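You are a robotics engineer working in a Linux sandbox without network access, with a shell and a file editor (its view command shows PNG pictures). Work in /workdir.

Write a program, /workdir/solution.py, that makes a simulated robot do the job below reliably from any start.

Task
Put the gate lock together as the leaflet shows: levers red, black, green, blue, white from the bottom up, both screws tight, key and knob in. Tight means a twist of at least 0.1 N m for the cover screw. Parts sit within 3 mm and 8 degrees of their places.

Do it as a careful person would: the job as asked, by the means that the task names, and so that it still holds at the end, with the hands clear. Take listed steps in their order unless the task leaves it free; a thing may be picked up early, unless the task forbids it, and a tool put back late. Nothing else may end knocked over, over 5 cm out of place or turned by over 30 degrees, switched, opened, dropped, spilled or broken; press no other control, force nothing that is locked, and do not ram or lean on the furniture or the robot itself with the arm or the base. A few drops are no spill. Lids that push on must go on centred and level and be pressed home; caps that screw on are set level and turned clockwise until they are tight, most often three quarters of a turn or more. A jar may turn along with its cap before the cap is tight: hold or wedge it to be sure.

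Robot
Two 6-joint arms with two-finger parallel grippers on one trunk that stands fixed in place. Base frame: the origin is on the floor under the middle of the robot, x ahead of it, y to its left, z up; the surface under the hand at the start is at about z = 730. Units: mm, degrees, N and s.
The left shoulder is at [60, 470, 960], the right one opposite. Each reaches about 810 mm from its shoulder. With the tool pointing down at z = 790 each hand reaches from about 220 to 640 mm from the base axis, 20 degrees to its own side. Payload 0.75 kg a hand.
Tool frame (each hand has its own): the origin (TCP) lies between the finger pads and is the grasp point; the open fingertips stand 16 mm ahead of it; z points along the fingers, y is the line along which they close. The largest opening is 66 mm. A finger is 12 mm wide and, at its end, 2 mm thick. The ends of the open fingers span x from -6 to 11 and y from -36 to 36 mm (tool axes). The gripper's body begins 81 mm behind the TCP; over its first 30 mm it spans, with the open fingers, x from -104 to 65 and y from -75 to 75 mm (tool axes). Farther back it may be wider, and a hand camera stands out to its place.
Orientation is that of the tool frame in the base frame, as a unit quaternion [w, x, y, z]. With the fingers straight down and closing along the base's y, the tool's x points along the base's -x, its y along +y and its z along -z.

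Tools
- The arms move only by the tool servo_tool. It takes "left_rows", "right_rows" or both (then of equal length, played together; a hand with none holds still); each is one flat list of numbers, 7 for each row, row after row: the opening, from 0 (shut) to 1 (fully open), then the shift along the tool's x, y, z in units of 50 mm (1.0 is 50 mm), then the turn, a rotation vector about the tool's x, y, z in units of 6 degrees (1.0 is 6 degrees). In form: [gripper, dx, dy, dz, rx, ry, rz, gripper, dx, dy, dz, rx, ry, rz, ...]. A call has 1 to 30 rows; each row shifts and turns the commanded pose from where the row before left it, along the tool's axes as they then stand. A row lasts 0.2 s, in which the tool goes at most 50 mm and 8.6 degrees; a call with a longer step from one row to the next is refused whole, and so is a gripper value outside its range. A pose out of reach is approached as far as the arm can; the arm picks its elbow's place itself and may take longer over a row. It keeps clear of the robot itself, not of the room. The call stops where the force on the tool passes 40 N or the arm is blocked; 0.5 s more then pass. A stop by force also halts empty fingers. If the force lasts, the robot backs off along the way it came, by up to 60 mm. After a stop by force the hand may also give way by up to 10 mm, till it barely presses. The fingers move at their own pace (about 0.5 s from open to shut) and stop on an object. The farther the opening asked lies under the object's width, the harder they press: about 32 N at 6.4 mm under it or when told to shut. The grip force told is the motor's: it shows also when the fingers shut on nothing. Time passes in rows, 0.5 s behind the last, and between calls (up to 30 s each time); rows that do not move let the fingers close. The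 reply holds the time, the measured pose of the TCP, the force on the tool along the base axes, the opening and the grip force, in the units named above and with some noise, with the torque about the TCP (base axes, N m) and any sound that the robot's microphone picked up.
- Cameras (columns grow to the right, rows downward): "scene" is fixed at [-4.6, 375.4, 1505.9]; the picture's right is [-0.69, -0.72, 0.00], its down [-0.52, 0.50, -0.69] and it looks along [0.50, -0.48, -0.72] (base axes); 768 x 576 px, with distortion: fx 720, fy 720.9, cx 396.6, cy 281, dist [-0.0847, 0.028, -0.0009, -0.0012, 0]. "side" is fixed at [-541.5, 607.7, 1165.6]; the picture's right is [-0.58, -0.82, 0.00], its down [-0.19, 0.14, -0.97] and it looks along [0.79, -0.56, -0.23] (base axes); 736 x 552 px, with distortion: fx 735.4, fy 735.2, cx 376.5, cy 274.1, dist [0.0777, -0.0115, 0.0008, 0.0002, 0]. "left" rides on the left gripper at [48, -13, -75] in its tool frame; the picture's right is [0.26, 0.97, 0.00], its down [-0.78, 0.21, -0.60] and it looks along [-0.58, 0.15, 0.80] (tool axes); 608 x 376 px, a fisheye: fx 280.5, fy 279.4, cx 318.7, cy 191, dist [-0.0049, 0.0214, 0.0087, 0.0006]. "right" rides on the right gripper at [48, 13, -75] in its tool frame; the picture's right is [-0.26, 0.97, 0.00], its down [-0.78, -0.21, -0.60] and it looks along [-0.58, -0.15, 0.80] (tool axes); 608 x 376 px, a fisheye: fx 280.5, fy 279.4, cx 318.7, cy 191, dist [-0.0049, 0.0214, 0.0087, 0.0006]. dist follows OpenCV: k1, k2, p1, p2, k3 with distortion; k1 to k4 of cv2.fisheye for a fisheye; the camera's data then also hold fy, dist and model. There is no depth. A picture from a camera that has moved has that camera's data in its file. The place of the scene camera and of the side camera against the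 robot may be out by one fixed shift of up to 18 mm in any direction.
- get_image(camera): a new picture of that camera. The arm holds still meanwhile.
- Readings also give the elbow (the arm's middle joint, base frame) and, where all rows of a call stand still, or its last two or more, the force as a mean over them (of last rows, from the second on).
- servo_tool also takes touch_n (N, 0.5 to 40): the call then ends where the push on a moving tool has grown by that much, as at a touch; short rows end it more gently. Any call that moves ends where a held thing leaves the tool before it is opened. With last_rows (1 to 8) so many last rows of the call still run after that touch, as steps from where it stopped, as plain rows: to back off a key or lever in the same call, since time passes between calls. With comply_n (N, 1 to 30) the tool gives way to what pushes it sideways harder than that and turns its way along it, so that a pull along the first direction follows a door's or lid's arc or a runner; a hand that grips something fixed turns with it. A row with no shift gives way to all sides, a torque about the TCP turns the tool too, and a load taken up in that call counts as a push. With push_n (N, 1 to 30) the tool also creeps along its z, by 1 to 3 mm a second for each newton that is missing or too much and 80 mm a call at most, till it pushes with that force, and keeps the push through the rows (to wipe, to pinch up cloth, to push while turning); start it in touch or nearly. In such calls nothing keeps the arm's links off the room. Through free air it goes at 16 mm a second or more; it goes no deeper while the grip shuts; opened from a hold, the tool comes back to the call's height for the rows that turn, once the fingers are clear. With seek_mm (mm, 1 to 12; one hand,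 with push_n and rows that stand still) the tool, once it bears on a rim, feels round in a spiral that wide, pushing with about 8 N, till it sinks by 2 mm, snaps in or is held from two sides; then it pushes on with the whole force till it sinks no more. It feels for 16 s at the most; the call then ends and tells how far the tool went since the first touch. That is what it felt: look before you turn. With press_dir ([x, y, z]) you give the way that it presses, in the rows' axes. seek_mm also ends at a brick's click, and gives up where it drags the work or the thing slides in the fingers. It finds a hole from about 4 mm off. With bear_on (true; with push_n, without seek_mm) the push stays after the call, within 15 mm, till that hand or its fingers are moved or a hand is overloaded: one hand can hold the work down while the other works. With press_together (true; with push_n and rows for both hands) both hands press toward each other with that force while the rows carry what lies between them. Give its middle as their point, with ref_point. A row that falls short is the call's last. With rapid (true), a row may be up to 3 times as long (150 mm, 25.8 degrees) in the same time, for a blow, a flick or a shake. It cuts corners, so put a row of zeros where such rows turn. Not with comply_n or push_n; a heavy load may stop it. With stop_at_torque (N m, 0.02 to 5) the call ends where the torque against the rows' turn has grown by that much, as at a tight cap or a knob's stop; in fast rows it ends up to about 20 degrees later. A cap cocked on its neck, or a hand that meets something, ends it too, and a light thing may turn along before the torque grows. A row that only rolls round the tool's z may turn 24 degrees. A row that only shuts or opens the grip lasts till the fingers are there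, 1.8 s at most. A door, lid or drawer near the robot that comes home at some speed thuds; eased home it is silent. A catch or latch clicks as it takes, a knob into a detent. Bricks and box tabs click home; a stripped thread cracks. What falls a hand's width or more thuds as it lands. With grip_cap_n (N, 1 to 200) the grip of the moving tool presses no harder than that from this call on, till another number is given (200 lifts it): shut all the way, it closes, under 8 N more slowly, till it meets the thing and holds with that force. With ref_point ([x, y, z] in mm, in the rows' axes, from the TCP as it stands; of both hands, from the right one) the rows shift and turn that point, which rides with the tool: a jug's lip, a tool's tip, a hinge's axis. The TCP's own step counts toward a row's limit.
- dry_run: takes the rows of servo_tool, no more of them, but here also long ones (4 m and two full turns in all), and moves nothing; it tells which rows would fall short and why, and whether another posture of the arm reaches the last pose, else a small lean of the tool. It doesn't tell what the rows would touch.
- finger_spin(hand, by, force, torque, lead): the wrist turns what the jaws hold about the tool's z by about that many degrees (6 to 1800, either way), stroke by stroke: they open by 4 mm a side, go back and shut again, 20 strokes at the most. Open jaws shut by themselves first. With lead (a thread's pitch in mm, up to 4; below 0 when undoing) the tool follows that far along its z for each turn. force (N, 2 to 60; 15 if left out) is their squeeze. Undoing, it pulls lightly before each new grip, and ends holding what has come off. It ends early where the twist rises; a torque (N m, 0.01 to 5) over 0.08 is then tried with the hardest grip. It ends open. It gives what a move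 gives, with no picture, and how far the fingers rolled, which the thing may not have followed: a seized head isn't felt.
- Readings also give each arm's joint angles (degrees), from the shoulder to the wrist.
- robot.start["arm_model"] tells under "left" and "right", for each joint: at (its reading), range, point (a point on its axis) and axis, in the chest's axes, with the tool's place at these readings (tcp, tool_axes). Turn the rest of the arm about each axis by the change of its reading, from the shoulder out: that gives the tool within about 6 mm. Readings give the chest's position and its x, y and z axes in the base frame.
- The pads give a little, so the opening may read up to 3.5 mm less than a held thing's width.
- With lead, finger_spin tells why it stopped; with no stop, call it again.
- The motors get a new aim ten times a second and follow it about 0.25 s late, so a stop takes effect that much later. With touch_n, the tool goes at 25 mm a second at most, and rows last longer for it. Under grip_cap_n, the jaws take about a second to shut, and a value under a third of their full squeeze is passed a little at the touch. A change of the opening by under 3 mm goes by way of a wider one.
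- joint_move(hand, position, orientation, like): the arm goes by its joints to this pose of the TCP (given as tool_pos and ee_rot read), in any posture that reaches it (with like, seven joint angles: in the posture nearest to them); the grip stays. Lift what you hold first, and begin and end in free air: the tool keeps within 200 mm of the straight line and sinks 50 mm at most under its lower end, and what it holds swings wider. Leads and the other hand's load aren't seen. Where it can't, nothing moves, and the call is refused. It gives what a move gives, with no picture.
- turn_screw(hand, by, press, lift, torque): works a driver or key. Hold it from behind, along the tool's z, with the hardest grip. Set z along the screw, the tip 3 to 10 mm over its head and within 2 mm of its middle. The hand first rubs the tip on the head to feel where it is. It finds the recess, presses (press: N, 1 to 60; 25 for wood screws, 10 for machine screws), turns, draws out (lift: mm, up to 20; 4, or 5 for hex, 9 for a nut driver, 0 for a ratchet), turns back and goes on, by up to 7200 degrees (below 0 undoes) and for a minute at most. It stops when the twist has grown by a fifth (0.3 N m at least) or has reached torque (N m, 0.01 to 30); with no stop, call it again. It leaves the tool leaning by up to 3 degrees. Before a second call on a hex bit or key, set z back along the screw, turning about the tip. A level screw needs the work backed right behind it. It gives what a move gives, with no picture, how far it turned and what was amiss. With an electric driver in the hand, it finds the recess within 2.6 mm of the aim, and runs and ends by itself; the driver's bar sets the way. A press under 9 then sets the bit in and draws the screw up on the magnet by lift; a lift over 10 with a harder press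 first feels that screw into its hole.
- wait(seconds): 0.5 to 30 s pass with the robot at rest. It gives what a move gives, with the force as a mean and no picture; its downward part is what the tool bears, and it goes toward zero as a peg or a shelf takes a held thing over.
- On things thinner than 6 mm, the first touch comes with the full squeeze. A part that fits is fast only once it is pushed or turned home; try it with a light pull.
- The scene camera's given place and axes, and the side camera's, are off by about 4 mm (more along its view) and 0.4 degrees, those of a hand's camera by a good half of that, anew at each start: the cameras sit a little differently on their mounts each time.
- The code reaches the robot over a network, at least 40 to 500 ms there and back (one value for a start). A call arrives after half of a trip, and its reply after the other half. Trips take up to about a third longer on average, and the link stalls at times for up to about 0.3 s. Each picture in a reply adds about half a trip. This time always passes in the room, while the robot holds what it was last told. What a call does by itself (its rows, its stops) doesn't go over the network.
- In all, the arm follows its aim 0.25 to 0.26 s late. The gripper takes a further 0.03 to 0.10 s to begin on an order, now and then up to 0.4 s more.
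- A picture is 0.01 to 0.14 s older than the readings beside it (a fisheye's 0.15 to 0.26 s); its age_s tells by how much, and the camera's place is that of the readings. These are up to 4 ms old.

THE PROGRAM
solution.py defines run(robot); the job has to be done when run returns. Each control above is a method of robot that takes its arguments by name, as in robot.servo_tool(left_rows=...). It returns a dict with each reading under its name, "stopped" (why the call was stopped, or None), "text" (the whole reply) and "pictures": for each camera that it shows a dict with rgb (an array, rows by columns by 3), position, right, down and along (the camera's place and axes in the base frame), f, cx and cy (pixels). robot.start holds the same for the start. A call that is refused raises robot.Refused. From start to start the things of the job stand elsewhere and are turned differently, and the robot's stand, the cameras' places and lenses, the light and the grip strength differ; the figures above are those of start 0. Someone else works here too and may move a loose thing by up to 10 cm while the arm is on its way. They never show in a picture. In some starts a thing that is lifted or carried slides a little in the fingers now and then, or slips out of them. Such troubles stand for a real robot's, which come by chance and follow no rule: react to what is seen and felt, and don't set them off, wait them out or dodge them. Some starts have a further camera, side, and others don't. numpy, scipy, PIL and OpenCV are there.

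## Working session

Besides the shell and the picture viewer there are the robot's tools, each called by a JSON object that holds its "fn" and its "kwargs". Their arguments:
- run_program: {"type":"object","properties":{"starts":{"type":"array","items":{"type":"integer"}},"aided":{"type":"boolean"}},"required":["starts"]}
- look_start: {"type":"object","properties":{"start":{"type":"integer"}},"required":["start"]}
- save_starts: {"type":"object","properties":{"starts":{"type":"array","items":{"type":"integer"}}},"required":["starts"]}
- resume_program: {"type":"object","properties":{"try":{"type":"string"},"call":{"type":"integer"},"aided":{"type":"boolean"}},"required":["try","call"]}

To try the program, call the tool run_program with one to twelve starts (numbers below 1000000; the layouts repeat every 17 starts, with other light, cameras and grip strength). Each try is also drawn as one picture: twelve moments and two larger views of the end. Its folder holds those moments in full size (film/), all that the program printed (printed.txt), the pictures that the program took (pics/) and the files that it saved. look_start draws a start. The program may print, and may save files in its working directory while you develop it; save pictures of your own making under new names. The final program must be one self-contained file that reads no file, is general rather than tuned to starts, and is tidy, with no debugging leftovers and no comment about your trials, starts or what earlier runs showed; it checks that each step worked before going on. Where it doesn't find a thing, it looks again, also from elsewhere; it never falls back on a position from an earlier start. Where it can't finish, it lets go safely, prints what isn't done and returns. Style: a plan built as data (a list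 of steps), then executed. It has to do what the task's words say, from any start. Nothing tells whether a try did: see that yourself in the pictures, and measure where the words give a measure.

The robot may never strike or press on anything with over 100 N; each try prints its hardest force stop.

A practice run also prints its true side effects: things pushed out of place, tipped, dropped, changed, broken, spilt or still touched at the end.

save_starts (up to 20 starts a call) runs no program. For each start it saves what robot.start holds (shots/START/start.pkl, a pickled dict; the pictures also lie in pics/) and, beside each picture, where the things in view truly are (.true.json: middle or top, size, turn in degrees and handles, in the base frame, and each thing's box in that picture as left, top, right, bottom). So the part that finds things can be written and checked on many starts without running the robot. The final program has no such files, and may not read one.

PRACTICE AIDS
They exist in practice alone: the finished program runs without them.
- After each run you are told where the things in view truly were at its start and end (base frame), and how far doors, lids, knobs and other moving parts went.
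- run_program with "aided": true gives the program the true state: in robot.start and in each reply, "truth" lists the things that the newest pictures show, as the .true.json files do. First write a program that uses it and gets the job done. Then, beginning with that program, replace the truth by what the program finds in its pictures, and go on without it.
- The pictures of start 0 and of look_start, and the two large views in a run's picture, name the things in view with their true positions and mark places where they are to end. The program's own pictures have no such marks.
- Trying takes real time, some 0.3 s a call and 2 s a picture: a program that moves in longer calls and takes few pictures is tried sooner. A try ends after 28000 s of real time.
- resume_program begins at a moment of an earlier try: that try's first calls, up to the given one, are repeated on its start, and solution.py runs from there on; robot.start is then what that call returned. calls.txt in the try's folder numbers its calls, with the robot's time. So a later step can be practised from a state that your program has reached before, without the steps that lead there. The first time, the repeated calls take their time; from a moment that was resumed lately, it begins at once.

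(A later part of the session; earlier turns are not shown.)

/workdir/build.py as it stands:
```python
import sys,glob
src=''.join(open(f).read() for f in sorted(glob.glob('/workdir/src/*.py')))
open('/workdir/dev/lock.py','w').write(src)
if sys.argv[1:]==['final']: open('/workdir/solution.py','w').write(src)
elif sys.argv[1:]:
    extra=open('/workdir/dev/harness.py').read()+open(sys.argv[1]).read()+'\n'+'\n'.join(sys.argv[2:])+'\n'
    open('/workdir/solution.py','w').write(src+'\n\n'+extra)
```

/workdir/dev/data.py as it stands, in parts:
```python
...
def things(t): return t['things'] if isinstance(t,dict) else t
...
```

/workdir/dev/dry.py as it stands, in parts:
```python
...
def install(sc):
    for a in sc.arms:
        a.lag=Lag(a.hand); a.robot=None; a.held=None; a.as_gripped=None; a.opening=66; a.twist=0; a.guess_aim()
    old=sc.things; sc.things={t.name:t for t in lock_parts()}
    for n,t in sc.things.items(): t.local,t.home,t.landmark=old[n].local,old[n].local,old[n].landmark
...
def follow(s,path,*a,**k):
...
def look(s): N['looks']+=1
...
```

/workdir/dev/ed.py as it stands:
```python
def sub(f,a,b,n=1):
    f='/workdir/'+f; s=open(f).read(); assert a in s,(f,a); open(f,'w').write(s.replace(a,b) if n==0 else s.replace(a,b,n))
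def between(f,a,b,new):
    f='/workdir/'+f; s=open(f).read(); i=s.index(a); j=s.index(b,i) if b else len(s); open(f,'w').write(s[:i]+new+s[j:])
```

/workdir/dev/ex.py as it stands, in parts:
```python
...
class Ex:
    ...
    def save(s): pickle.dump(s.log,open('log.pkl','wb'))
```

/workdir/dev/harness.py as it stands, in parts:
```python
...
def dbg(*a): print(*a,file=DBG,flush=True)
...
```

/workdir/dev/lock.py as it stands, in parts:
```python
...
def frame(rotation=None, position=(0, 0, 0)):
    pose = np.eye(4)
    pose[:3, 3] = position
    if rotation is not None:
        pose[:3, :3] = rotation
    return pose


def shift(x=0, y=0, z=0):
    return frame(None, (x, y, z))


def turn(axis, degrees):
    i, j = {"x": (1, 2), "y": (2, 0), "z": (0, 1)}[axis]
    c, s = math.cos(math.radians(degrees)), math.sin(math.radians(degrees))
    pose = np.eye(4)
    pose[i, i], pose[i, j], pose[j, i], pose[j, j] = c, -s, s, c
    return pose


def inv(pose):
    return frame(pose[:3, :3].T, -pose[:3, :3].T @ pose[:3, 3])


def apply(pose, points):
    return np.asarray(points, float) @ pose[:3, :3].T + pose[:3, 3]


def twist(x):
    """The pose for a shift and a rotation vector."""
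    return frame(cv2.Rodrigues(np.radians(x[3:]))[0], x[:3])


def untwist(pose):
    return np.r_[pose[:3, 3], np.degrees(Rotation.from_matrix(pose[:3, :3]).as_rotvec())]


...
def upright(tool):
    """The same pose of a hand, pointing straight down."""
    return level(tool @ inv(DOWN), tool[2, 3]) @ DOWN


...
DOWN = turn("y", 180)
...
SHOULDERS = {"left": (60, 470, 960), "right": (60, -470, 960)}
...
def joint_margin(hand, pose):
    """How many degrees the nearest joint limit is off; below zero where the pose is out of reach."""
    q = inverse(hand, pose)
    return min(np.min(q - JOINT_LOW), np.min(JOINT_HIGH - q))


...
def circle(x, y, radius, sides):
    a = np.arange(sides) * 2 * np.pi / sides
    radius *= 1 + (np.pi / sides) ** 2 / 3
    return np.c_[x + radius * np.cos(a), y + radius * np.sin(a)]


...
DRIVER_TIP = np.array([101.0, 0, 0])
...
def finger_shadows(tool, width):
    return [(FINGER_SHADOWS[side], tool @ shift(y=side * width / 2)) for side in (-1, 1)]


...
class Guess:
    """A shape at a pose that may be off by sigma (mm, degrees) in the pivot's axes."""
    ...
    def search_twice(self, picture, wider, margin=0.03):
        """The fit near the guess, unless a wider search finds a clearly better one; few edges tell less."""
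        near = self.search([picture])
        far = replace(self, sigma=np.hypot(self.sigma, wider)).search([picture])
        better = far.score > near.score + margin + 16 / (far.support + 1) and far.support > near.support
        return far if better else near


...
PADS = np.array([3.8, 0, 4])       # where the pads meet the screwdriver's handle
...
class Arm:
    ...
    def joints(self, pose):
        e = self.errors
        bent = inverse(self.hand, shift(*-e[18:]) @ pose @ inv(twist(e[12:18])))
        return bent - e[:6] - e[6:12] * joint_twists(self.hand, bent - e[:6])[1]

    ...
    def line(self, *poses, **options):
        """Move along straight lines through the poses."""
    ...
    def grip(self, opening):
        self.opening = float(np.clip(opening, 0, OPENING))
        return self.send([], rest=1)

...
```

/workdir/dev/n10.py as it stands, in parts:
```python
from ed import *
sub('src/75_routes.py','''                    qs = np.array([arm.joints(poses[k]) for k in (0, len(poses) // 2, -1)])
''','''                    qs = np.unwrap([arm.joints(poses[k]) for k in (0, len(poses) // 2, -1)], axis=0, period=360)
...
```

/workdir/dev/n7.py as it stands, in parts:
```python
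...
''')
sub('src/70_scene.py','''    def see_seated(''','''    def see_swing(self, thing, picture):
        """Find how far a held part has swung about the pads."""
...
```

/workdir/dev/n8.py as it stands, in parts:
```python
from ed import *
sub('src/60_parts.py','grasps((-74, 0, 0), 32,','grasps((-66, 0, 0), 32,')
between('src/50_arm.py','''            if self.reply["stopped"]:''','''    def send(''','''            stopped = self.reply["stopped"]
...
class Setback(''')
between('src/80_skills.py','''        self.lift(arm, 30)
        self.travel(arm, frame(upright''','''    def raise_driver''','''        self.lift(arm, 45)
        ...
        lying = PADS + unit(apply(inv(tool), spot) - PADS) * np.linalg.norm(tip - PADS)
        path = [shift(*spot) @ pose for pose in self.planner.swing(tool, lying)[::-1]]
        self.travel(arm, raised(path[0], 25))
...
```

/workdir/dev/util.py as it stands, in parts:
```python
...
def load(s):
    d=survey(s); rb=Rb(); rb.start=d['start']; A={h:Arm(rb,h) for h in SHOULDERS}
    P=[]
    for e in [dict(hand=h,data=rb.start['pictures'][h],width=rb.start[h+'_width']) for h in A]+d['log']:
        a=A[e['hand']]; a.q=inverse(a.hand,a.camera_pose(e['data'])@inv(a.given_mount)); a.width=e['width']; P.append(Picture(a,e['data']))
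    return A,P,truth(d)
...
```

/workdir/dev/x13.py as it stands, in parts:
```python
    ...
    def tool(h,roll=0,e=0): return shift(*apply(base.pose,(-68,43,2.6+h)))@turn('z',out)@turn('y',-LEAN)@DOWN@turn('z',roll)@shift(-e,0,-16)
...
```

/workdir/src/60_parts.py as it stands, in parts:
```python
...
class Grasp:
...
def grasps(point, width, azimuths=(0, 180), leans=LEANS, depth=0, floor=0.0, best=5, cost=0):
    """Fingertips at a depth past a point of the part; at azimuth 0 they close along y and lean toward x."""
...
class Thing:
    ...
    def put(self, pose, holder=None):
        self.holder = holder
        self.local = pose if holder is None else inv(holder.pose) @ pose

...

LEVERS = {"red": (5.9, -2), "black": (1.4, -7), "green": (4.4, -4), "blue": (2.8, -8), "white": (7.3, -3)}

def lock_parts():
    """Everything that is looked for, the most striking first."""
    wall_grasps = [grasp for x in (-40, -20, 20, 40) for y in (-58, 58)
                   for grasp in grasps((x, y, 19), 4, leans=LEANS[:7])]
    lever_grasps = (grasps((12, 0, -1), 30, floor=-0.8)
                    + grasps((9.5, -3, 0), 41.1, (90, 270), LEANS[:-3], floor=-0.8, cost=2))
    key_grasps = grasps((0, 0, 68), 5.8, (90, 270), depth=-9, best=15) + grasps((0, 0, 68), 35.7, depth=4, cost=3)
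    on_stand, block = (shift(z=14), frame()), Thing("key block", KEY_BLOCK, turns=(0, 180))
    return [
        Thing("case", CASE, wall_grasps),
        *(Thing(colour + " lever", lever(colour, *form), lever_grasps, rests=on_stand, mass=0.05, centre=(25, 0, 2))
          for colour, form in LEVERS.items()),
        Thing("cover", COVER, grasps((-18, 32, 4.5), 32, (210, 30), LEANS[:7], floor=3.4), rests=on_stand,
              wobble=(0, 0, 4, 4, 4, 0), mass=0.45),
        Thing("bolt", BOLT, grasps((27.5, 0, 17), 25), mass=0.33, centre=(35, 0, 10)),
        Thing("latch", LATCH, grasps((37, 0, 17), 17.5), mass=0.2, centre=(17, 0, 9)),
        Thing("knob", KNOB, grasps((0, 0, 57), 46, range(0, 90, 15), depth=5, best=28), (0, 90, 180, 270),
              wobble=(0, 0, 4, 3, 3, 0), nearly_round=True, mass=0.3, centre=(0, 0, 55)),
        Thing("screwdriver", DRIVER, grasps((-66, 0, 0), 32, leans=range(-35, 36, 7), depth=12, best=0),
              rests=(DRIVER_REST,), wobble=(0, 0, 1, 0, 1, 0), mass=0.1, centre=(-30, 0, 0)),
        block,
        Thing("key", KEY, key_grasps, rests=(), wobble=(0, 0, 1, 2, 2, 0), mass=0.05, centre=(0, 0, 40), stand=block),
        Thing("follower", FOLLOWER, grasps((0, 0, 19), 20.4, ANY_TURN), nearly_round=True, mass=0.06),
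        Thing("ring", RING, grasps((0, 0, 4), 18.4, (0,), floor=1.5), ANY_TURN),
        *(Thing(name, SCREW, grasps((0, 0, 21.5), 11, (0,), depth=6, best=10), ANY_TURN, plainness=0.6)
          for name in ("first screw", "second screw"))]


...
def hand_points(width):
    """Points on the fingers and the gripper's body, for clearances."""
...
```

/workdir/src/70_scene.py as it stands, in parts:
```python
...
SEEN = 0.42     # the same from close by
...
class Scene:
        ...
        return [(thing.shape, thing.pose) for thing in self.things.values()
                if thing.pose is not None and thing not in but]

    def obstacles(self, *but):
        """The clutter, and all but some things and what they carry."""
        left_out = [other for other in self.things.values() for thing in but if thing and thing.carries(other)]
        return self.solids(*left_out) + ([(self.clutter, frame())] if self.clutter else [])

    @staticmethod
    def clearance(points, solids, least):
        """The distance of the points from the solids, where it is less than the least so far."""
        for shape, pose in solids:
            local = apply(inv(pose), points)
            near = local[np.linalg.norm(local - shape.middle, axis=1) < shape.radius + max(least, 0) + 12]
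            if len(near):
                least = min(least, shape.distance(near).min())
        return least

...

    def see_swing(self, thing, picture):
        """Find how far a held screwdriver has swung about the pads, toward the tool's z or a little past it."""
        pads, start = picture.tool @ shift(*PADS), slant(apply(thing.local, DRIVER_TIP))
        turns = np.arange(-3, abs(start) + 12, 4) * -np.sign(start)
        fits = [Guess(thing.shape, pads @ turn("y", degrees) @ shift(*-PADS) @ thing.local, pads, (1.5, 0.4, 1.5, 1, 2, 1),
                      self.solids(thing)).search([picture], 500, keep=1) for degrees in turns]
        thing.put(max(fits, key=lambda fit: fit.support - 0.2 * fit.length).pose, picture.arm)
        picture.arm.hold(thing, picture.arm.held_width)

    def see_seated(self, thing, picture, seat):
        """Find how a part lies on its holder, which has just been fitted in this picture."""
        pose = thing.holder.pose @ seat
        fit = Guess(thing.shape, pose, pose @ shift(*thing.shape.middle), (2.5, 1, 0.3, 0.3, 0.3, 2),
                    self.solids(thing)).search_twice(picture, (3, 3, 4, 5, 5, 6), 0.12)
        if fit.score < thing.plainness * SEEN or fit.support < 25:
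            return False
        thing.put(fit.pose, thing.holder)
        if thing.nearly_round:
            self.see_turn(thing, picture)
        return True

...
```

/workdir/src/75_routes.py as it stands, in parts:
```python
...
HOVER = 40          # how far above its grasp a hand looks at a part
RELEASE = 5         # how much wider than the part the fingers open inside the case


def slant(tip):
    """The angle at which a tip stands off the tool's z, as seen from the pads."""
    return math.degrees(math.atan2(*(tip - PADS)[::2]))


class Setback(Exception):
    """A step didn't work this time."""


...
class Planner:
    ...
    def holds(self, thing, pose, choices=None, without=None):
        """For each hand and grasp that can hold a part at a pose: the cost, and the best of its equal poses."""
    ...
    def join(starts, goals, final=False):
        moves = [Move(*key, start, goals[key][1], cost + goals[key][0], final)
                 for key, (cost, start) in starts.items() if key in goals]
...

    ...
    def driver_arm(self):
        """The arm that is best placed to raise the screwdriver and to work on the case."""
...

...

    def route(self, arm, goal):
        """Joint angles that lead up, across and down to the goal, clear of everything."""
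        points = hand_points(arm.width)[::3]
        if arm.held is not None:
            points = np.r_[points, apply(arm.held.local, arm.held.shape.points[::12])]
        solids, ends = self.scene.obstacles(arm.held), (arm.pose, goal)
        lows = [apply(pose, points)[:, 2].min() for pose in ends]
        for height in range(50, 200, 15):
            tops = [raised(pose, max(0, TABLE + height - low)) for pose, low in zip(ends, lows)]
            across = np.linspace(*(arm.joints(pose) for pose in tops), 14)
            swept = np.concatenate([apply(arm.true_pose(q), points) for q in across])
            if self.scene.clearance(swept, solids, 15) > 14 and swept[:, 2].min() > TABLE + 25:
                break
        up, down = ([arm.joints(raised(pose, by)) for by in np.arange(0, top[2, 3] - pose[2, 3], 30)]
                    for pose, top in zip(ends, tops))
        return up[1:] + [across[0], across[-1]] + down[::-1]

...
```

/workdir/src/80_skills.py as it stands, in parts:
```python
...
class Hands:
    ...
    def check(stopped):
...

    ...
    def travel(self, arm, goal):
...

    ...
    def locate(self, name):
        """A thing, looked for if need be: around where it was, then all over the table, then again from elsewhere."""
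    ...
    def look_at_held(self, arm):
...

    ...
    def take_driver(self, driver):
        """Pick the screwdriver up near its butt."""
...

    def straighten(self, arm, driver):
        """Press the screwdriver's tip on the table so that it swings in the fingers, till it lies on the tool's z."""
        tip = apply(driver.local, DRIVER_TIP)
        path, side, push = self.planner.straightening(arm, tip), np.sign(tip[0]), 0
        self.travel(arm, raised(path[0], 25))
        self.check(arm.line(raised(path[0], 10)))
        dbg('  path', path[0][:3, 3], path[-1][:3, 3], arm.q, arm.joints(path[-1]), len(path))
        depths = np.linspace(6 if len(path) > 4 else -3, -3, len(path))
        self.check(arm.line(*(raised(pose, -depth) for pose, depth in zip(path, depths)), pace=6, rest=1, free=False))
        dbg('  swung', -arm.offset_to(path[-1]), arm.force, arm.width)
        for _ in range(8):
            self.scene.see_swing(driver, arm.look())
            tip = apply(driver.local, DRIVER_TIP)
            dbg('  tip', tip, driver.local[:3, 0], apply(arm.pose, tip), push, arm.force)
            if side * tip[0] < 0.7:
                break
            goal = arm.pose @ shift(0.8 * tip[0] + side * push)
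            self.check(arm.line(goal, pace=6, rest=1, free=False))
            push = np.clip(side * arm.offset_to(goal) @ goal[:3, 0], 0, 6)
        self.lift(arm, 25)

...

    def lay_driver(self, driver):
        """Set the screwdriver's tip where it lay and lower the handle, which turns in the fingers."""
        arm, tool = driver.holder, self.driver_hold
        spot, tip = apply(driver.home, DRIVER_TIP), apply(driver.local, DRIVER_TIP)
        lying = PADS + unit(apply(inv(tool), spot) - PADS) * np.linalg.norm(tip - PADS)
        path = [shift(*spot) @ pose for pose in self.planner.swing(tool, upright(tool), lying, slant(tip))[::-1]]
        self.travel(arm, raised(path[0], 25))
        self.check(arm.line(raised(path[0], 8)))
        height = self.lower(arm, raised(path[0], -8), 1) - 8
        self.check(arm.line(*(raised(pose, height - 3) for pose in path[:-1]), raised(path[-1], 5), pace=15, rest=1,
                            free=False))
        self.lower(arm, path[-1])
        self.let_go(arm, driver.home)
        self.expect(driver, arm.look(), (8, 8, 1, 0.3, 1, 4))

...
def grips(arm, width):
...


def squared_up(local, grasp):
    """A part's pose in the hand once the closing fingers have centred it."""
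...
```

View /workdir/m1.png

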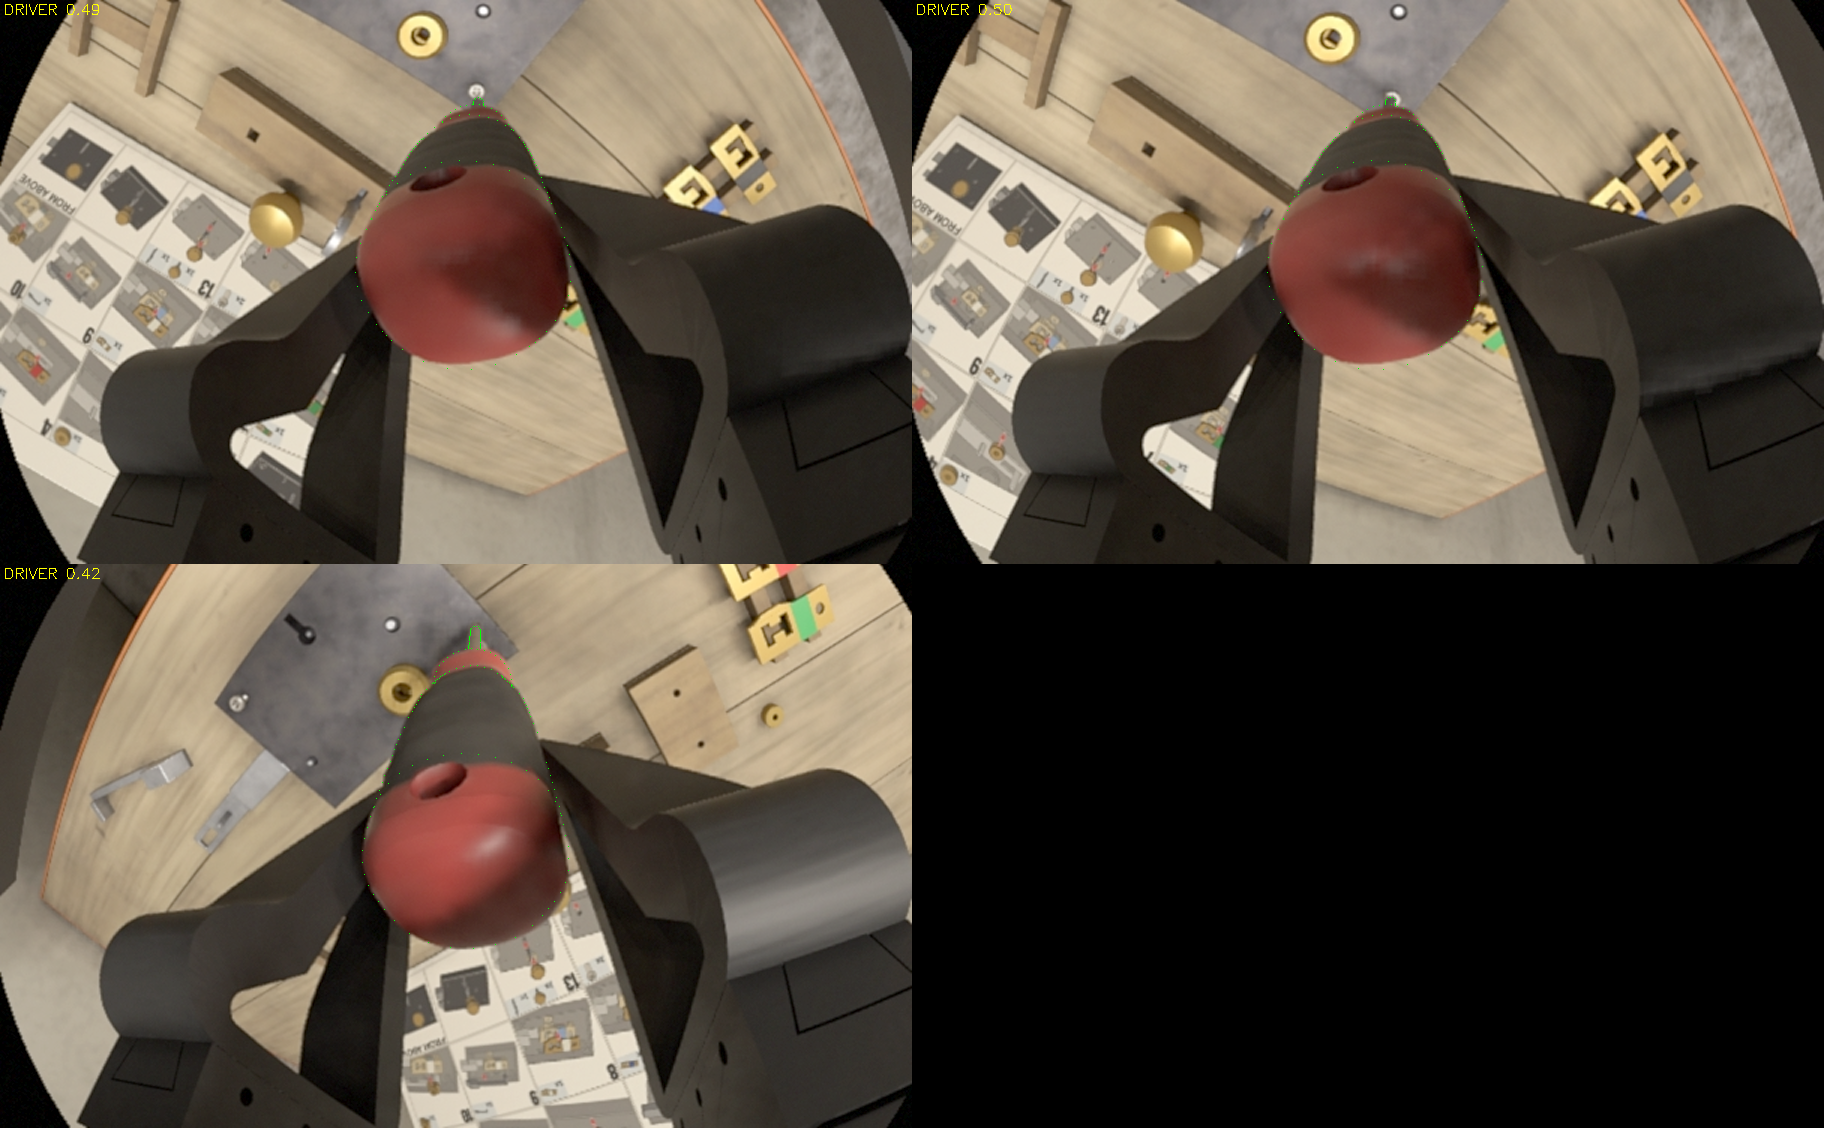

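```bash
cd /workdir/dev; cp -r ../src src_bak3; cat > e1.py <<'EOF'
from ed import *
between('src/70_scene.py','    def see_swing(self, thing, picture):','    def see_seated(','')
between('src/75_routes.py','    @staticmethod\n    def swing(first, last, tip, end):','    def route(self, arm, goal):','''    def meeting(self, thing, taker, choices):
        """The pose above the table at which a held thing is best handed over, and the taker's grasp."""
        giver, options = thing.holder, []
        side, own = np.sign(SHOULDERS[giver.hand][1]), apply(inv(thing.local), hand_points(giver.width + 20))
        for grasp in choices:
            other = apply(grasp.pose, hand_points(grasp.width + 20))
            gap = np.linalg.norm(own[:, None] - other, axis=2).min()
            for lean, roll in itertools.product((30, 45, 60), range(0, 360, 30)) if gap > 15 else ():
                pose = MEETING @ turn("x", -side * lean) @ DOWN @ turn("z", roll) @ thing.local
                margin = min(joint_margin(arm.hand, pose @ hold @ shift(z=-back))
                             for arm, hold in ((giver, inv(thing.local)), (taker, grasp.pose)) for back in (0, BACK_OFF))
                options.append((min(margin, 30) + min(gap, 40) - grasp.cost, pose, grasp))
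        return max(options, key=lambda option: option[0])[1:]

    @staticmethod
    def swing(tool, tip):
        """Poses that turn a hand upright over the origin, where the tip of the screwdriver in it stays."""
        length, start = np.linalg.norm(tip - PADS), math.degrees(math.atan2(*(tip - PADS)[::2]))
        lean = untwist(inv(tool) @ upright(tool))[3:]
        return [frame(tool[:3, :3]) @ twist(np.r_[0, 0, 0, k * lean])
                @ shift(*-PADS - apply(turn("y", (1 - k) * start), (0, tip[1], length)))
                for k in np.linspace(0, 1, 2 + int(abs(start) / 7))]

''')
between('src/75_routes.py','def slant(tip):','class Setback','')
sub('src/75_routes.py','''inside the case

''','''inside the case
MEETING = shift(380, 0, 940)    # where one hand gives a thing to the other
BACK_OFF = 80       # from how far the other hand comes for it

''')
between('src/80_skills.py','    def straighten(self, arm, driver):','    def lay_driver(self, driver):','''    def hand_over(self, thing, choices):
        """Give a held thing to the other hand, which takes it by one of the grasps."""
        giver = thing.holder
        taker = next(arm for arm in self.scene.arms if arm is not giver)
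        pose, grasp = self.planner.meeting(thing, taker, choices)
        taker.opening = grasp.width + 20
        self.travel(giver, pose @ inv(thing.local))
        self.look_at_held(giver)
        self.check(taker.follow(self.planner.route(taker, thing.pose @ grasp.pose @ shift(z=-BACK_OFF)), rest=1))
        dbg('  meet', giver.q, taker.q, untwist(grasp.pose))
        own = thing.local
        for back in (35, 8, 0):
            if not self.scene.see_offered(thing, taker.look()):
                break
            self.check(taker.line(thing.pose @ grasp.pose @ shift(z=-back), pace=15, rest=1))
            dbg('  near', back, untwist(inv(thing.pose @ grasp.pose) @ taker.pose))
        else:
            taker.grip(0)
        if grips(taker, grasp.width):
            thing.put(taker.pose @ squared_up(inv(taker.pose) @ thing.pose, grasp), taker)
            taker.hold(thing, grasp.width)
        else:
            thing.local = own
        free = giver if thing.holder is taker else taker
        free.grip(free.width + 20)
        free.hold(None)
        self.check(free.line(free.pose @ shift(z=-BACK_OFF), pace=20))
        if free is taker:
            raise Setback(f"the other hand didn't get the {thing.name}")

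    def raise_driver(self):
        """Get the screwdriver into a hand, along the tool's z. The other hand holds it while the grip is changed."""
        driver, arm = self.locate("screwdriver"), self.planner.driver_arm()
        if driver.holder is None:
            self.take_driver(driver)
        for _ in range(5):
            self.look_at_held(driver.holder)
            ends = apply(driver.local, [DRIVER_TIP, (-66, 0, 0)])
            dbg('  tip', driver.holder.hand, ends)
            if driver.holder is arm and np.abs(ends[:, :2]).max() < 4:
                return driver
            self.hand_over(driver, DRIVER_BY_NECK if driver.holder is arm else DRIVER_FROM_BEHIND)
        raise Setback("the screwdriver won't stand straight in the hand")

''')
sub('src/80_skills.py','self.planner.swing(tool, upright(tool), lying, slant(tip))[::-1]]','self.planner.swing(tool, lying)[::-1]]')
sub('src/70_scene.py','    def see_seated(','''    def see_offered(self, thing, picture):
        """Find a thing that the other hand holds."""
        giver, pivot = thing.holder, thing.pose @ shift(*thing.centre)
        fit = Guess(thing.shape, thing.pose, pivot, (2.5, 2.5, 2.5, 0.3, 1.5, 1.5), finger_shadows(giver.pose, giver.width)
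                    ).search_twice(picture, (7, 7, 7, 0, 3, 3))
        if fit.score < thing.plainness * SEEN:
            return False
        thing.put(fit.pose, giver)
        return True

    def see_seated(''')
sub('src/60_parts.py','''LEVERS = {''','''DRIVER_BY_NECK = [Grasp(turn("x", roll) @ grasp.pose, grasp.width, grasp.cost) for roll in range(0, 360, 30)
                  for grasp in grasps((-16, 0, 0), 24.8, leans=(-20, 0, 20), depth=12, floor=-5, best=0)]
DRIVER_FROM_BEHIND = [Grasp(shift(-68) @ turn("x", roll) @ turn("y", 90), 32) for roll in range(0, 360, 30)]
LEVERS = {''')
sub('src/60_parts.py','wobble=(0, 0, 1, 0, 1, 0), mass=0.1,','wobble=(0, 0, 1, 0, 1, 0), plainness=0.7, mass=0.1,')
EOF
python3 e1.py; cd ..; python3 build.py; cd dev; cat > n9.py <<'EOF'
from util import *
import dry,lock
for s in (0,1,2):
    SC,P,G=pickle.load(open(f'sc{s}.pkl','rb')); dry.install(SC); pl=Planner(SC); l,a=SC.arms; d=SC.things['screwdriver']
    h=pl.holds(d,d.pose,itertools.product([a],d.grasps)); m=pl.join(h,h); d.holder=a; d.local=inv(m.grasp.pose); a.held=d; a.width=32
    for taker,ch in ((l,DRIVER_BY_NECK),(a,DRIVER_FROM_BEHIND),(l,DRIVER_BY_NECK),(a,DRIVER_FROM_BEHIND)):
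        t=time.time(); g=d.holder; pose,gr=pl.meeting(d,taker,ch)
        own=apply(inv(d.local),hand_points(g.width+20)); oth=apply(gr.pose,hand_points(gr.width+20))
        print(s,taker.hand,g.joints(pose@inv(d.local)).round(),taker.joints(pose@gr.pose).round(),'axis',pose[:3,0].round(2),'z',(pose@inv(d.local))[:3,2].round(2),(pose@gr.pose)[:3,2].round(2),'gap',np.linalg.norm(own[:,None]-oth,axis=2).min().round(),round(time.time()-t,1))
        d.holder=taker; d.local=inv(gr.pose); taker.width=gr.width
EOF
python3 n9.py
```

```text
0 left [43. 26. 97. 80. 42. 45.] [-39.  32.  76. -62.  77. 135.] axis [-0.49  0.21  0.85] z [ 0.    0.87 -0.5 ] [-0.48 -0.72 -0.5 ] gap 25.0 0.6
0 right [-44.  26.  97. -81.  39. -75.] [40. 17. 97. 56. 46.  7.] axis [-0.    0.77 -0.64] z [ 0.   -0.87 -0.5 ] [-0.    0.77 -0.64] gap 35.0 0.2
0 left [43. 26. 97. 80. 42. 15.] [-35.  39.  78. -61.  75. -99.] axis [ 0.    0.87 -0.5 ] z [ 0.    0.87 -0.5 ] [-0.47 -0.7  -0.53] gap 35.0 0.7
0 right [-44.  26.  97. -81.  39. -75.] [40. 17. 97. 56. 46.  7.] axis [-0.    0.77 -0.64] z [ 0.   -0.87 -0.5 ] [-0.    0.77 -0.64] gap 35.0 0.2
1 left [ 42.  26.  97.  82.  40. -47.] [-76.  27.  99.  79.  41.  33.] axis [-0.87 -0.25 -0.43] z [ 0.    0.87 -0.5 ] [ 0.77 -0.32 -0.56] gap 32.0 0.5
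1 right [-44.  26.  97. -79.  39. -75.] [40. 18. 97. 58. 44.  4.] axis [-0.    0.77 -0.64] z [ 0.   -0.87 -0.5 ] [-0.    0.77 -0.64] gap 35.0 0.2
1 left [42. 26. 97. 82. 40. 13.] [-35.  39.  79. -59.  74. -99.] axis [ 0.    0.87 -0.5 ] z [ 0.    0.87 -0.5 ] [-0.47 -0.7  -0.53] gap 35.0 0.7
1 right [-44.  26.  97. -79.  39. -75.] [40. 18. 97. 58. 44.  4.] axis [-0.    0.77 -0.64] z [ 0.   -0.87 -0.5 ] [-0.    0.77 -0.64] gap 35.0 0.2
2 left [ 44.  26.  97.  79.  39. 135.] [-46.  26.  78. -19.  47. -46.] axis [0.86 0.35 0.37] z [ 0.    0.87 -0.5 ] [ 0.18 -0.53 -0.83] gap 37.0 0.4
2 right [-43.  26.  97. -80.  40. -75.] [41. 17. 97. 55. 43.  6.] axis [-0.    0.77 -0.64] z [ 0.   -0.87 -0.5 ] [-0.    0.77 -0.64] gap 35.0 0.1
2 left [44. 26. 97. 79. 39. 15.] [-34.  39.  79. -59.  76. -99.] axis [ 0.    0.87 -0.5 ] z [ 0.    0.87 -0.5 ] [-0.47 -0.7  -0.53] gap 35.0 0.6
2 right [-43.  26.  97. -80.  40. -75.] [41. 17. 97. 55. 43.  6.] axis [-0.    0.77 -0.64] z [ 0.   -0.87 -0.5 ] [-0.    0.77 -0.64] gap 35.0 0.2
```

```bash
cd /workdir/dev; cat > e1.py <<'EOF'
from ed import *
sub('src/75_routes.py','''options.append((min(margin, 30) + min(gap, 40) - grasp.cost, pose, grasp))''','''across = side * (pose @ grasp.pose)[1, 2]
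                options.append((min(margin, 30) + min(gap, 40) + 40 * across - grasp.cost, pose, grasp))''')
EOF
python3 e1.py; cd ..; python3 build.py dev/x0.py "STEPS=[14,15,16,17,18]" "LIMIT=20" "ATTEMPTS=1" "RESUME='/workdir/runs/047_start69/ck14.pkl'"; cd dev; python3 n9.py
```

```text
0 left [ 43.  26.  97.  80.  42. 135.] [-34.  38.  80. -88.  66.  54.] axis [0.84 0.03 0.54] z [ 0.    0.87 -0.5 ] [-0.22 -0.95 -0.23] gap 26.0 0.5
0 right [ -47.   26.   88.  -48.   41. -137.] [30. 40. 75. 71. 84.  0.] axis [-0.47  0.82 -0.33] z [ 0.   -0.71 -0.71] [-0.47  0.82 -0.33] gap 35.0 0.1
0 left [ 43.  26.  97.  80.  42. -15.] [-41.  23. 102. -68.  39. -83.] axis [ 0.    0.87 -0.5 ] z [ 0.    0.87 -0.5 ] [-0.   -0.77 -0.64] gap 35.0 0.8
0 right [ -47.   26.   88.  -48.   41. -137.] [30. 40. 75. 71. 84.  0.] axis [-0.47  0.82 -0.33] z [ 0.   -0.71 -0.71] [-0.47  0.82 -0.33] gap 35.0 0.2
1 left [42. 26. 97. 82. 40. 13.] [-44.  20. 102. -73.  45.  -6.] axis [-0.87  0.25  0.43] z [ 0.    0.87 -0.5 ] [-0.11 -0.84 -0.52] gap 31.0 0.4
1 right [-47.  26.  88. -46.  40.  42.] [31. 40. 75. 74. 81. -3.] axis [-0.47  0.82 -0.33] z [ 0.   -0.71 -0.71] [-0.47  0.82 -0.33] gap 32.0 0.1
1 left [ 42.  26.  97.  82.  40. -17.] [-41.  23. 102. -66.  38. -83.] axis [ 0.    0.87 -0.5 ] z [ 0.    0.87 -0.5 ] [ 0.   -0.77 -0.64] gap 35.0 0.4
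1 right [ -47.   26.   88.  -46.   40. -137.] [30. 40. 75. 73. 82. -2.] axis [-0.47  0.82 -0.33] z [ 0.   -0.71 -0.71] [-0.47  0.82 -0.33] gap 35.0 0.1
2 left [44. 26. 97. 79. 39. 15.] [-41.  21. 103. -77.  51.   5.] axis [-0.86  0.35  0.37] z [ 0.    0.87 -0.5 ] [-0.16 -0.86 -0.48] gap 33.0 0.3
2 right [-46.  26.  88. -47.  42.  43.] [32. 40. 76. 71. 80. -1.] axis [-0.47  0.82 -0.33] z [ 0.   -0.71 -0.71] [-0.47  0.82 -0.33] gap 32.0 0.1
2 left [ 44.  26.  97.  79.  39. -15.] [-40.  23. 102. -66.  40. -83.] axis [ 0.    0.87 -0.5 ] z [ 0.    0.87 -0.5 ] [ 0.   -0.77 -0.64] gap 35.0 0.4
2 right [ -46.   26.   88.  -47.   42. -137.] [32. 40. 75. 71. 80. -0.] axis [-0.47  0.82 -0.33] z [ 0.   -0.71 -0.71] [-0.47  0.82 -0.33] gap 35.0 0.1
```

{"fn": "resume_program", "kwargs": {"try": "047_start69", "call": 132, "aided": true}}

```text
start 69: the program ran to its end; ended at 250 s after 14 calls; force stops 0; side effects: lk driver on the floor; picture: runs/052_start69/film.png
truly, at the start (base frame, mm): lock case middle [408.0, -64.0, 748.0], turned -86.0 degrees; dead bolt middle [362.0, -250.0, 742.0], turned 89.0 degrees; brass ward ring middle [570.0, 152.0, 734.0], turned 164.0 degrees; red-marked lock lever middle [447.0, 190.0, 746.0], turned -90.0 degrees; black-marked lock lever middle [293.0, 190.0, 746.0], turned -90.0 degrees; green-marked lock lever middle [500.0, 190.0, 746.0], turned -90.0 degrees; blue-marked lock lever middle [344.0, 190.0, 746.0], turned -90.0 degrees; white-marked lock lever middle [394.0, 190.0, 746.0], turned -90.0 degrees; bevelled latch middle [276.0, -320.0, 742.0], turned 64.0 degrees; brass follower middle [427.0, 281.0, 743.0], turned 91.0 degrees; lock cover plate middle [517.0, -306.0, 751.0], turned -88.0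 degrees; gate key middle [527.0, -33.0, 779.0], turned -92.0 degrees; brass door knob middle [556.0, -79.0, 767.0], turned 178.0 degrees; cover screw middle [269.0, 35.0, 742.0], turned -116.0 degrees; cover screw middle [254.0, 125.0, 742.0], turned -74.0 degrees; lever rest middle [395.0, 190.0, 737.0], turned -90.0 degrees
truly, at the end (base frame, mm): lock case middle [355.0, -83.0, 748.0], turned -87.0 degrees; dead bolt middle [362.0, -250.0, 742.0], turned 89.0 degrees; brass ward ring middle [570.0, 152.0, 734.0], turned 164.0 degrees; red-marked lock lever middle [447.0, 190.0, 746.0], turned -90.0 degrees; black-marked lock lever middle [293.0, 190.0, 746.0], turned -90.0 degrees; green-marked lock lever middle [500.0, 190.0, 746.0], turned -90.0 degrees; blue-marked lock lever middle [344.0, 190.0, 746.0], turned -90.0 degrees; white-marked lock lever middle [394.0, 190.0, 746.0], turned -90.0 degrees; bevelled latch middle [276.0, -320.0, 742.0], turned 64.0 degrees; lock cover plate middle [356.0, -83.0, 767.0], turned -87.0 degrees; gate key middle [527.0, -33.0, 779.0], turned -92.0 degrees; brass door knob middle [556.0, -79.0, 767.0], turned 178.0 degrees; cover screw middle [315.0, -151.0, 761.0], turned -121.0 degrees; cover screw middle [395.0, -13.0, 761.0], turned -56.0 degrees; lever rest middle [395.0, 190.0, 737.0], turned -90.0 degrees; cover rest middle [517.0, -305.0, 737.0], turned -88.0 degrees
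tighten the first screw: the screwdriver doesn't show between the fingers
FAILED 14 from call 132
end 145 246.9
cpu 2 MB 132
```

```bash
cd /workdir; cat runs/052_start69/dbg.txt | cut -c1-420 | head -190
```

```text
STEP 14 tighten the first screw call 132 t 228.4 wall 1
   #0 c134 DRIVER 0.70/387 [ 1.45 -0.56  0.19  0.    0.13  0.19]
   #1 c134 DRIVER 0.70/388 [ 1.46 -0.57  0.2   0.    0.13  0.19]
  approach 20 [-1.99 -1.44 -0.49] [-0.37  0.64 -0.03]
  approach 5 [1.14 2.17 1.49] [-0.08 -0.2   0.02]
  lower [-0.46  0.86  0.52] [0.2 0.2 1.3]
  reach [-0.46  0.86  0.52]
  grip right 0 -> 31.7 28.7
  MOVED cross screwdriver [250.0, -108.0, 745.0] [251.0, -106.0, 791.0] -95.0 -95.0
   #2 c142 DRIVER 0.60/353 [-0.42 -0.39  0.43 -0.52  0.32 -0.12]
   #3 c142 DRIVER 0.62/361 [-0.43 -0.3   0.55 -1.04  0.29 -0.14]
  tip right [[170.95  -0.84   2.91]
 [  3.95  -0.5    4.47]]
  MOVED cross screwdriver [251.0, -106.0, 791.0] [310.0, 5.0, 950.0] -95.0 180.0
   #4 c144 DRIVER 0.16/91 [-1.28  0.05 -1.16  0.08  0.81  0.02]
   #5 c144 DRIVER 0.22/115 [ 3.36  0.33 -6.97  1.37 -5.73 -0.8 ]
  SETBACK 144 the screwdriver doesn't show between the fingers
  grip right 40.3 -> 40.6 0.0
  TRUE 14 first screw [array([  65.8,  -43.5,   31. , -121. ]), array([-67.8,  43.6,  31. , -56. ])]
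```

```bash
cd /workdir/dev; python3 vf.py 052_start69 3g,5g 1.5; cat ../runs/052_start69/calls.txt | tail -16 | cut -c1-200
```

```text
131 227.8 s servo_tool
132 228.4 s get_image
133 231.1 s servo_tool
134 231.8 s get_image
135 232.9 s servo_tool
136 233.8 s servo_tool
137 234.8 s servo_tool
138 235.7 s servo_tool
139 236.6 s servo_tool
140 237.8 s servo_tool
141 239.5 s servo_tool
142 240.1 s get_image
143 244.9 s servo_tool
144 245.5 s get_image
145 246.9 s servo_tool
146 250.2 s servo_tool
```

View /workdir/m1.png

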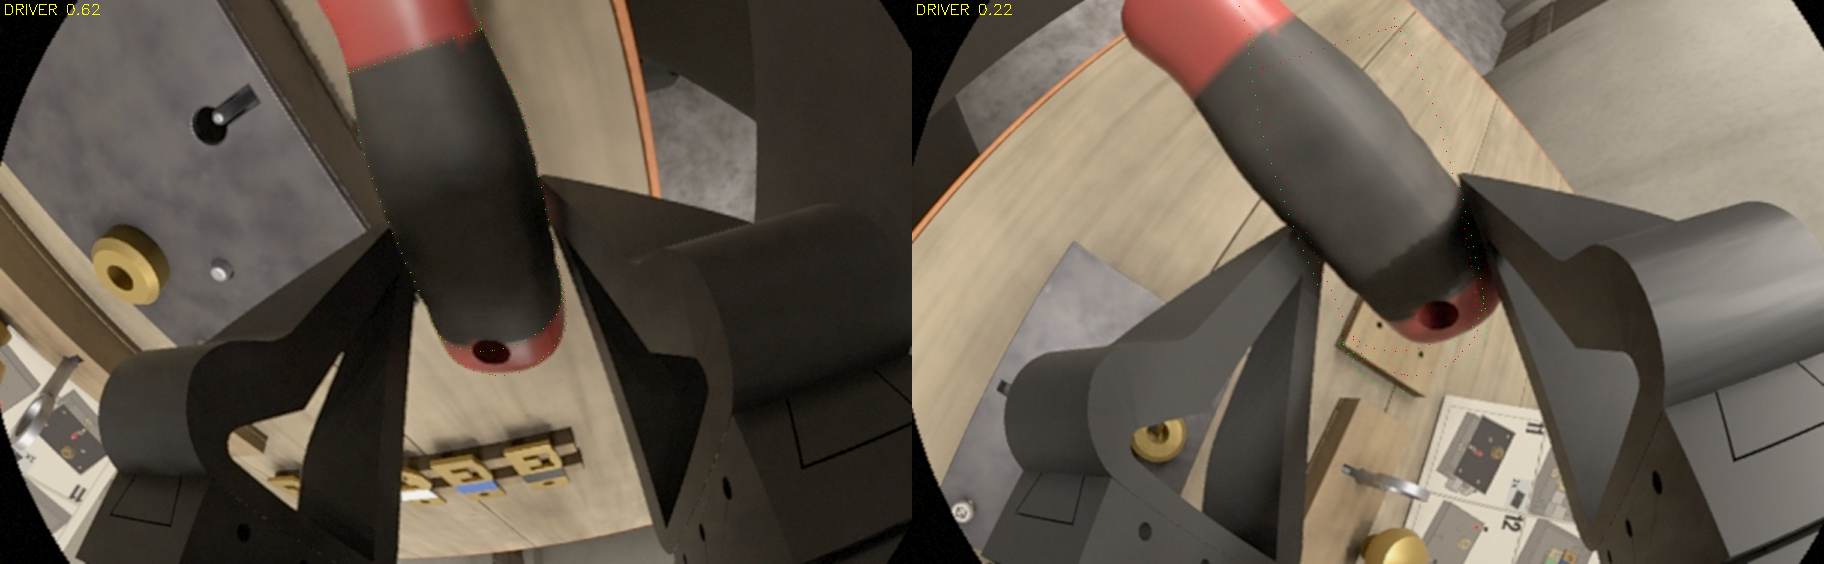

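View /workdir/runs/052_start69/film.png

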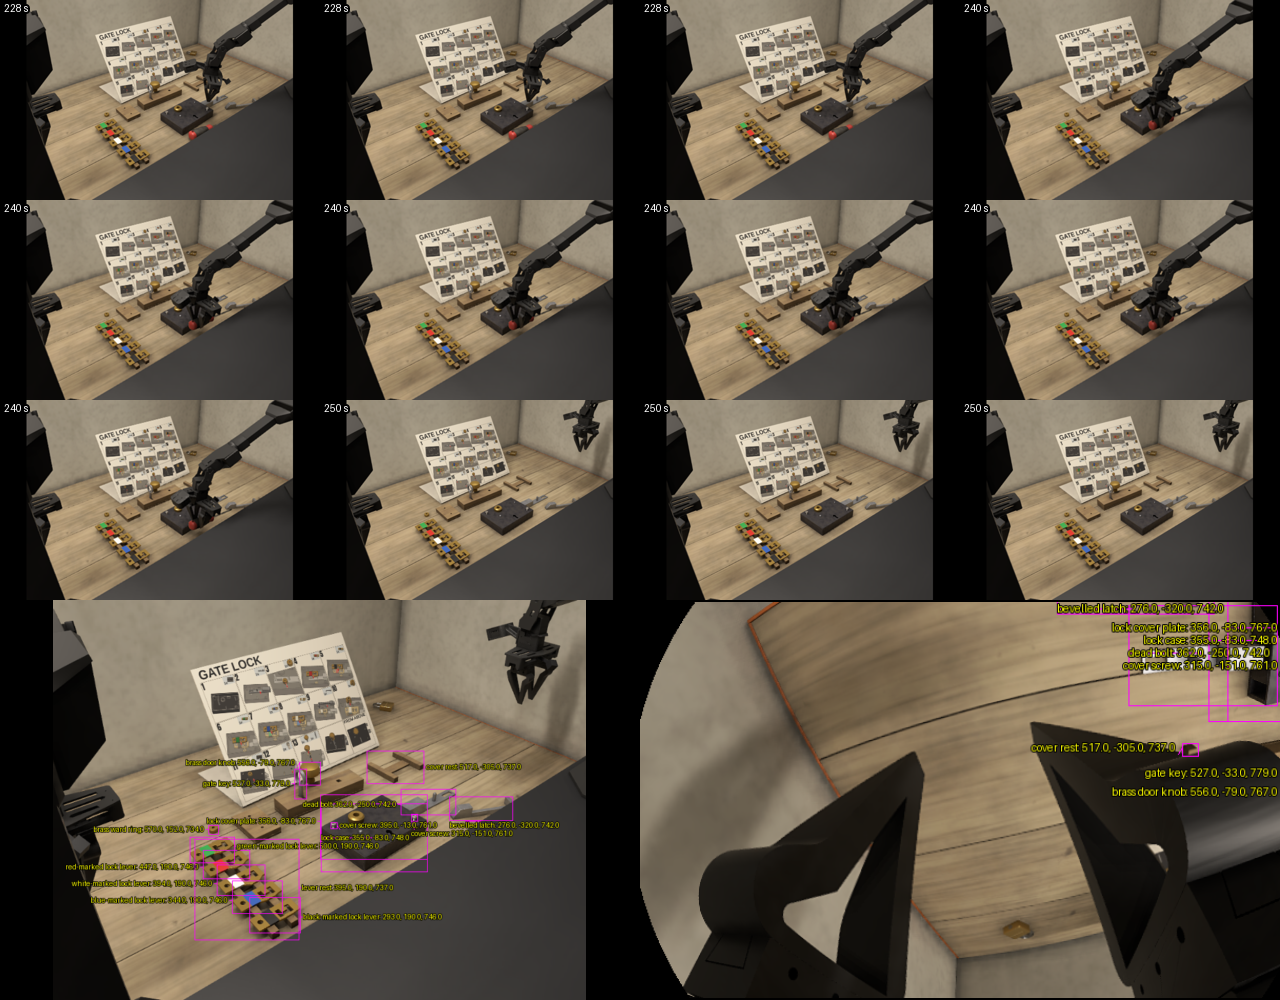

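View /workdir/start0/pics/000_side.png

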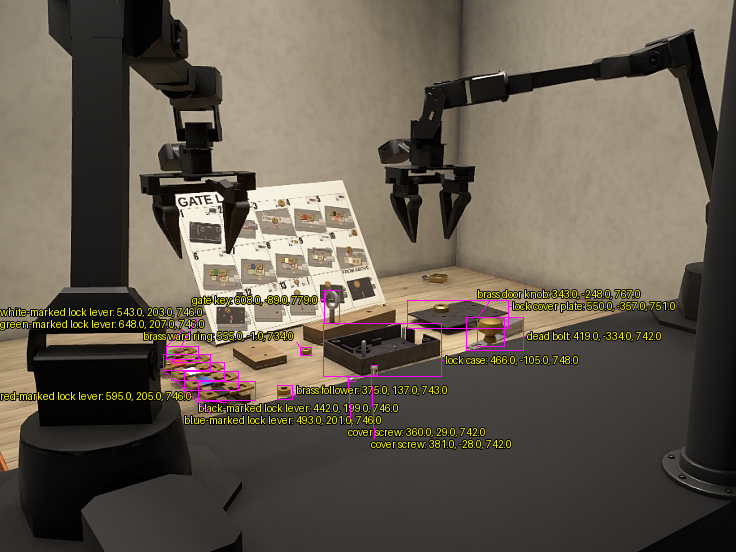

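```bash
cd /workdir/dev; cat > p1.py <<'EOF'
import json,cv2,numpy as np
from PIL import Image
out=[]
for cam in ('scene','side'):
    j=json.load(open(f'/workdir/shots/0/pics/000_{cam}.json')); im=np.array(Image.open(f'/workdir/shots/0/pics/000_{cam}.png').convert('RGB'))
    R=np.array([j['right'],j['down'],j['along']]); K=np.array([[j['f'],0,j['cx']],[0,j['fy'],j['cy']],[0,0,1]])
    im=(255*(im/255)**0.6).astype(np.uint8)
    for (x,z),col in (((160,850),(255,0,0)),((160,830),(0,255,0)),((180,830),(0,128,255))):
        P=np.array([(x,y,z) for y in range(-600,601,20)],float)
        u=cv2.projectPoints((P-j['position'])@R.T,np.zeros(3),np.zeros(3),K,np.array(j['dist']))[0][:,0]
        for a in u:
            if abs(a).max()<2000: cv2.circle(im,tuple(int(v) for v in a),1,col,-1)
    out.append(cv2.resize(im,(920,690)))
Image.fromarray(np.hstack(out)).save('/workdir/m1.png')
EOF
python3 p1.py
```

```text
(no output)
```

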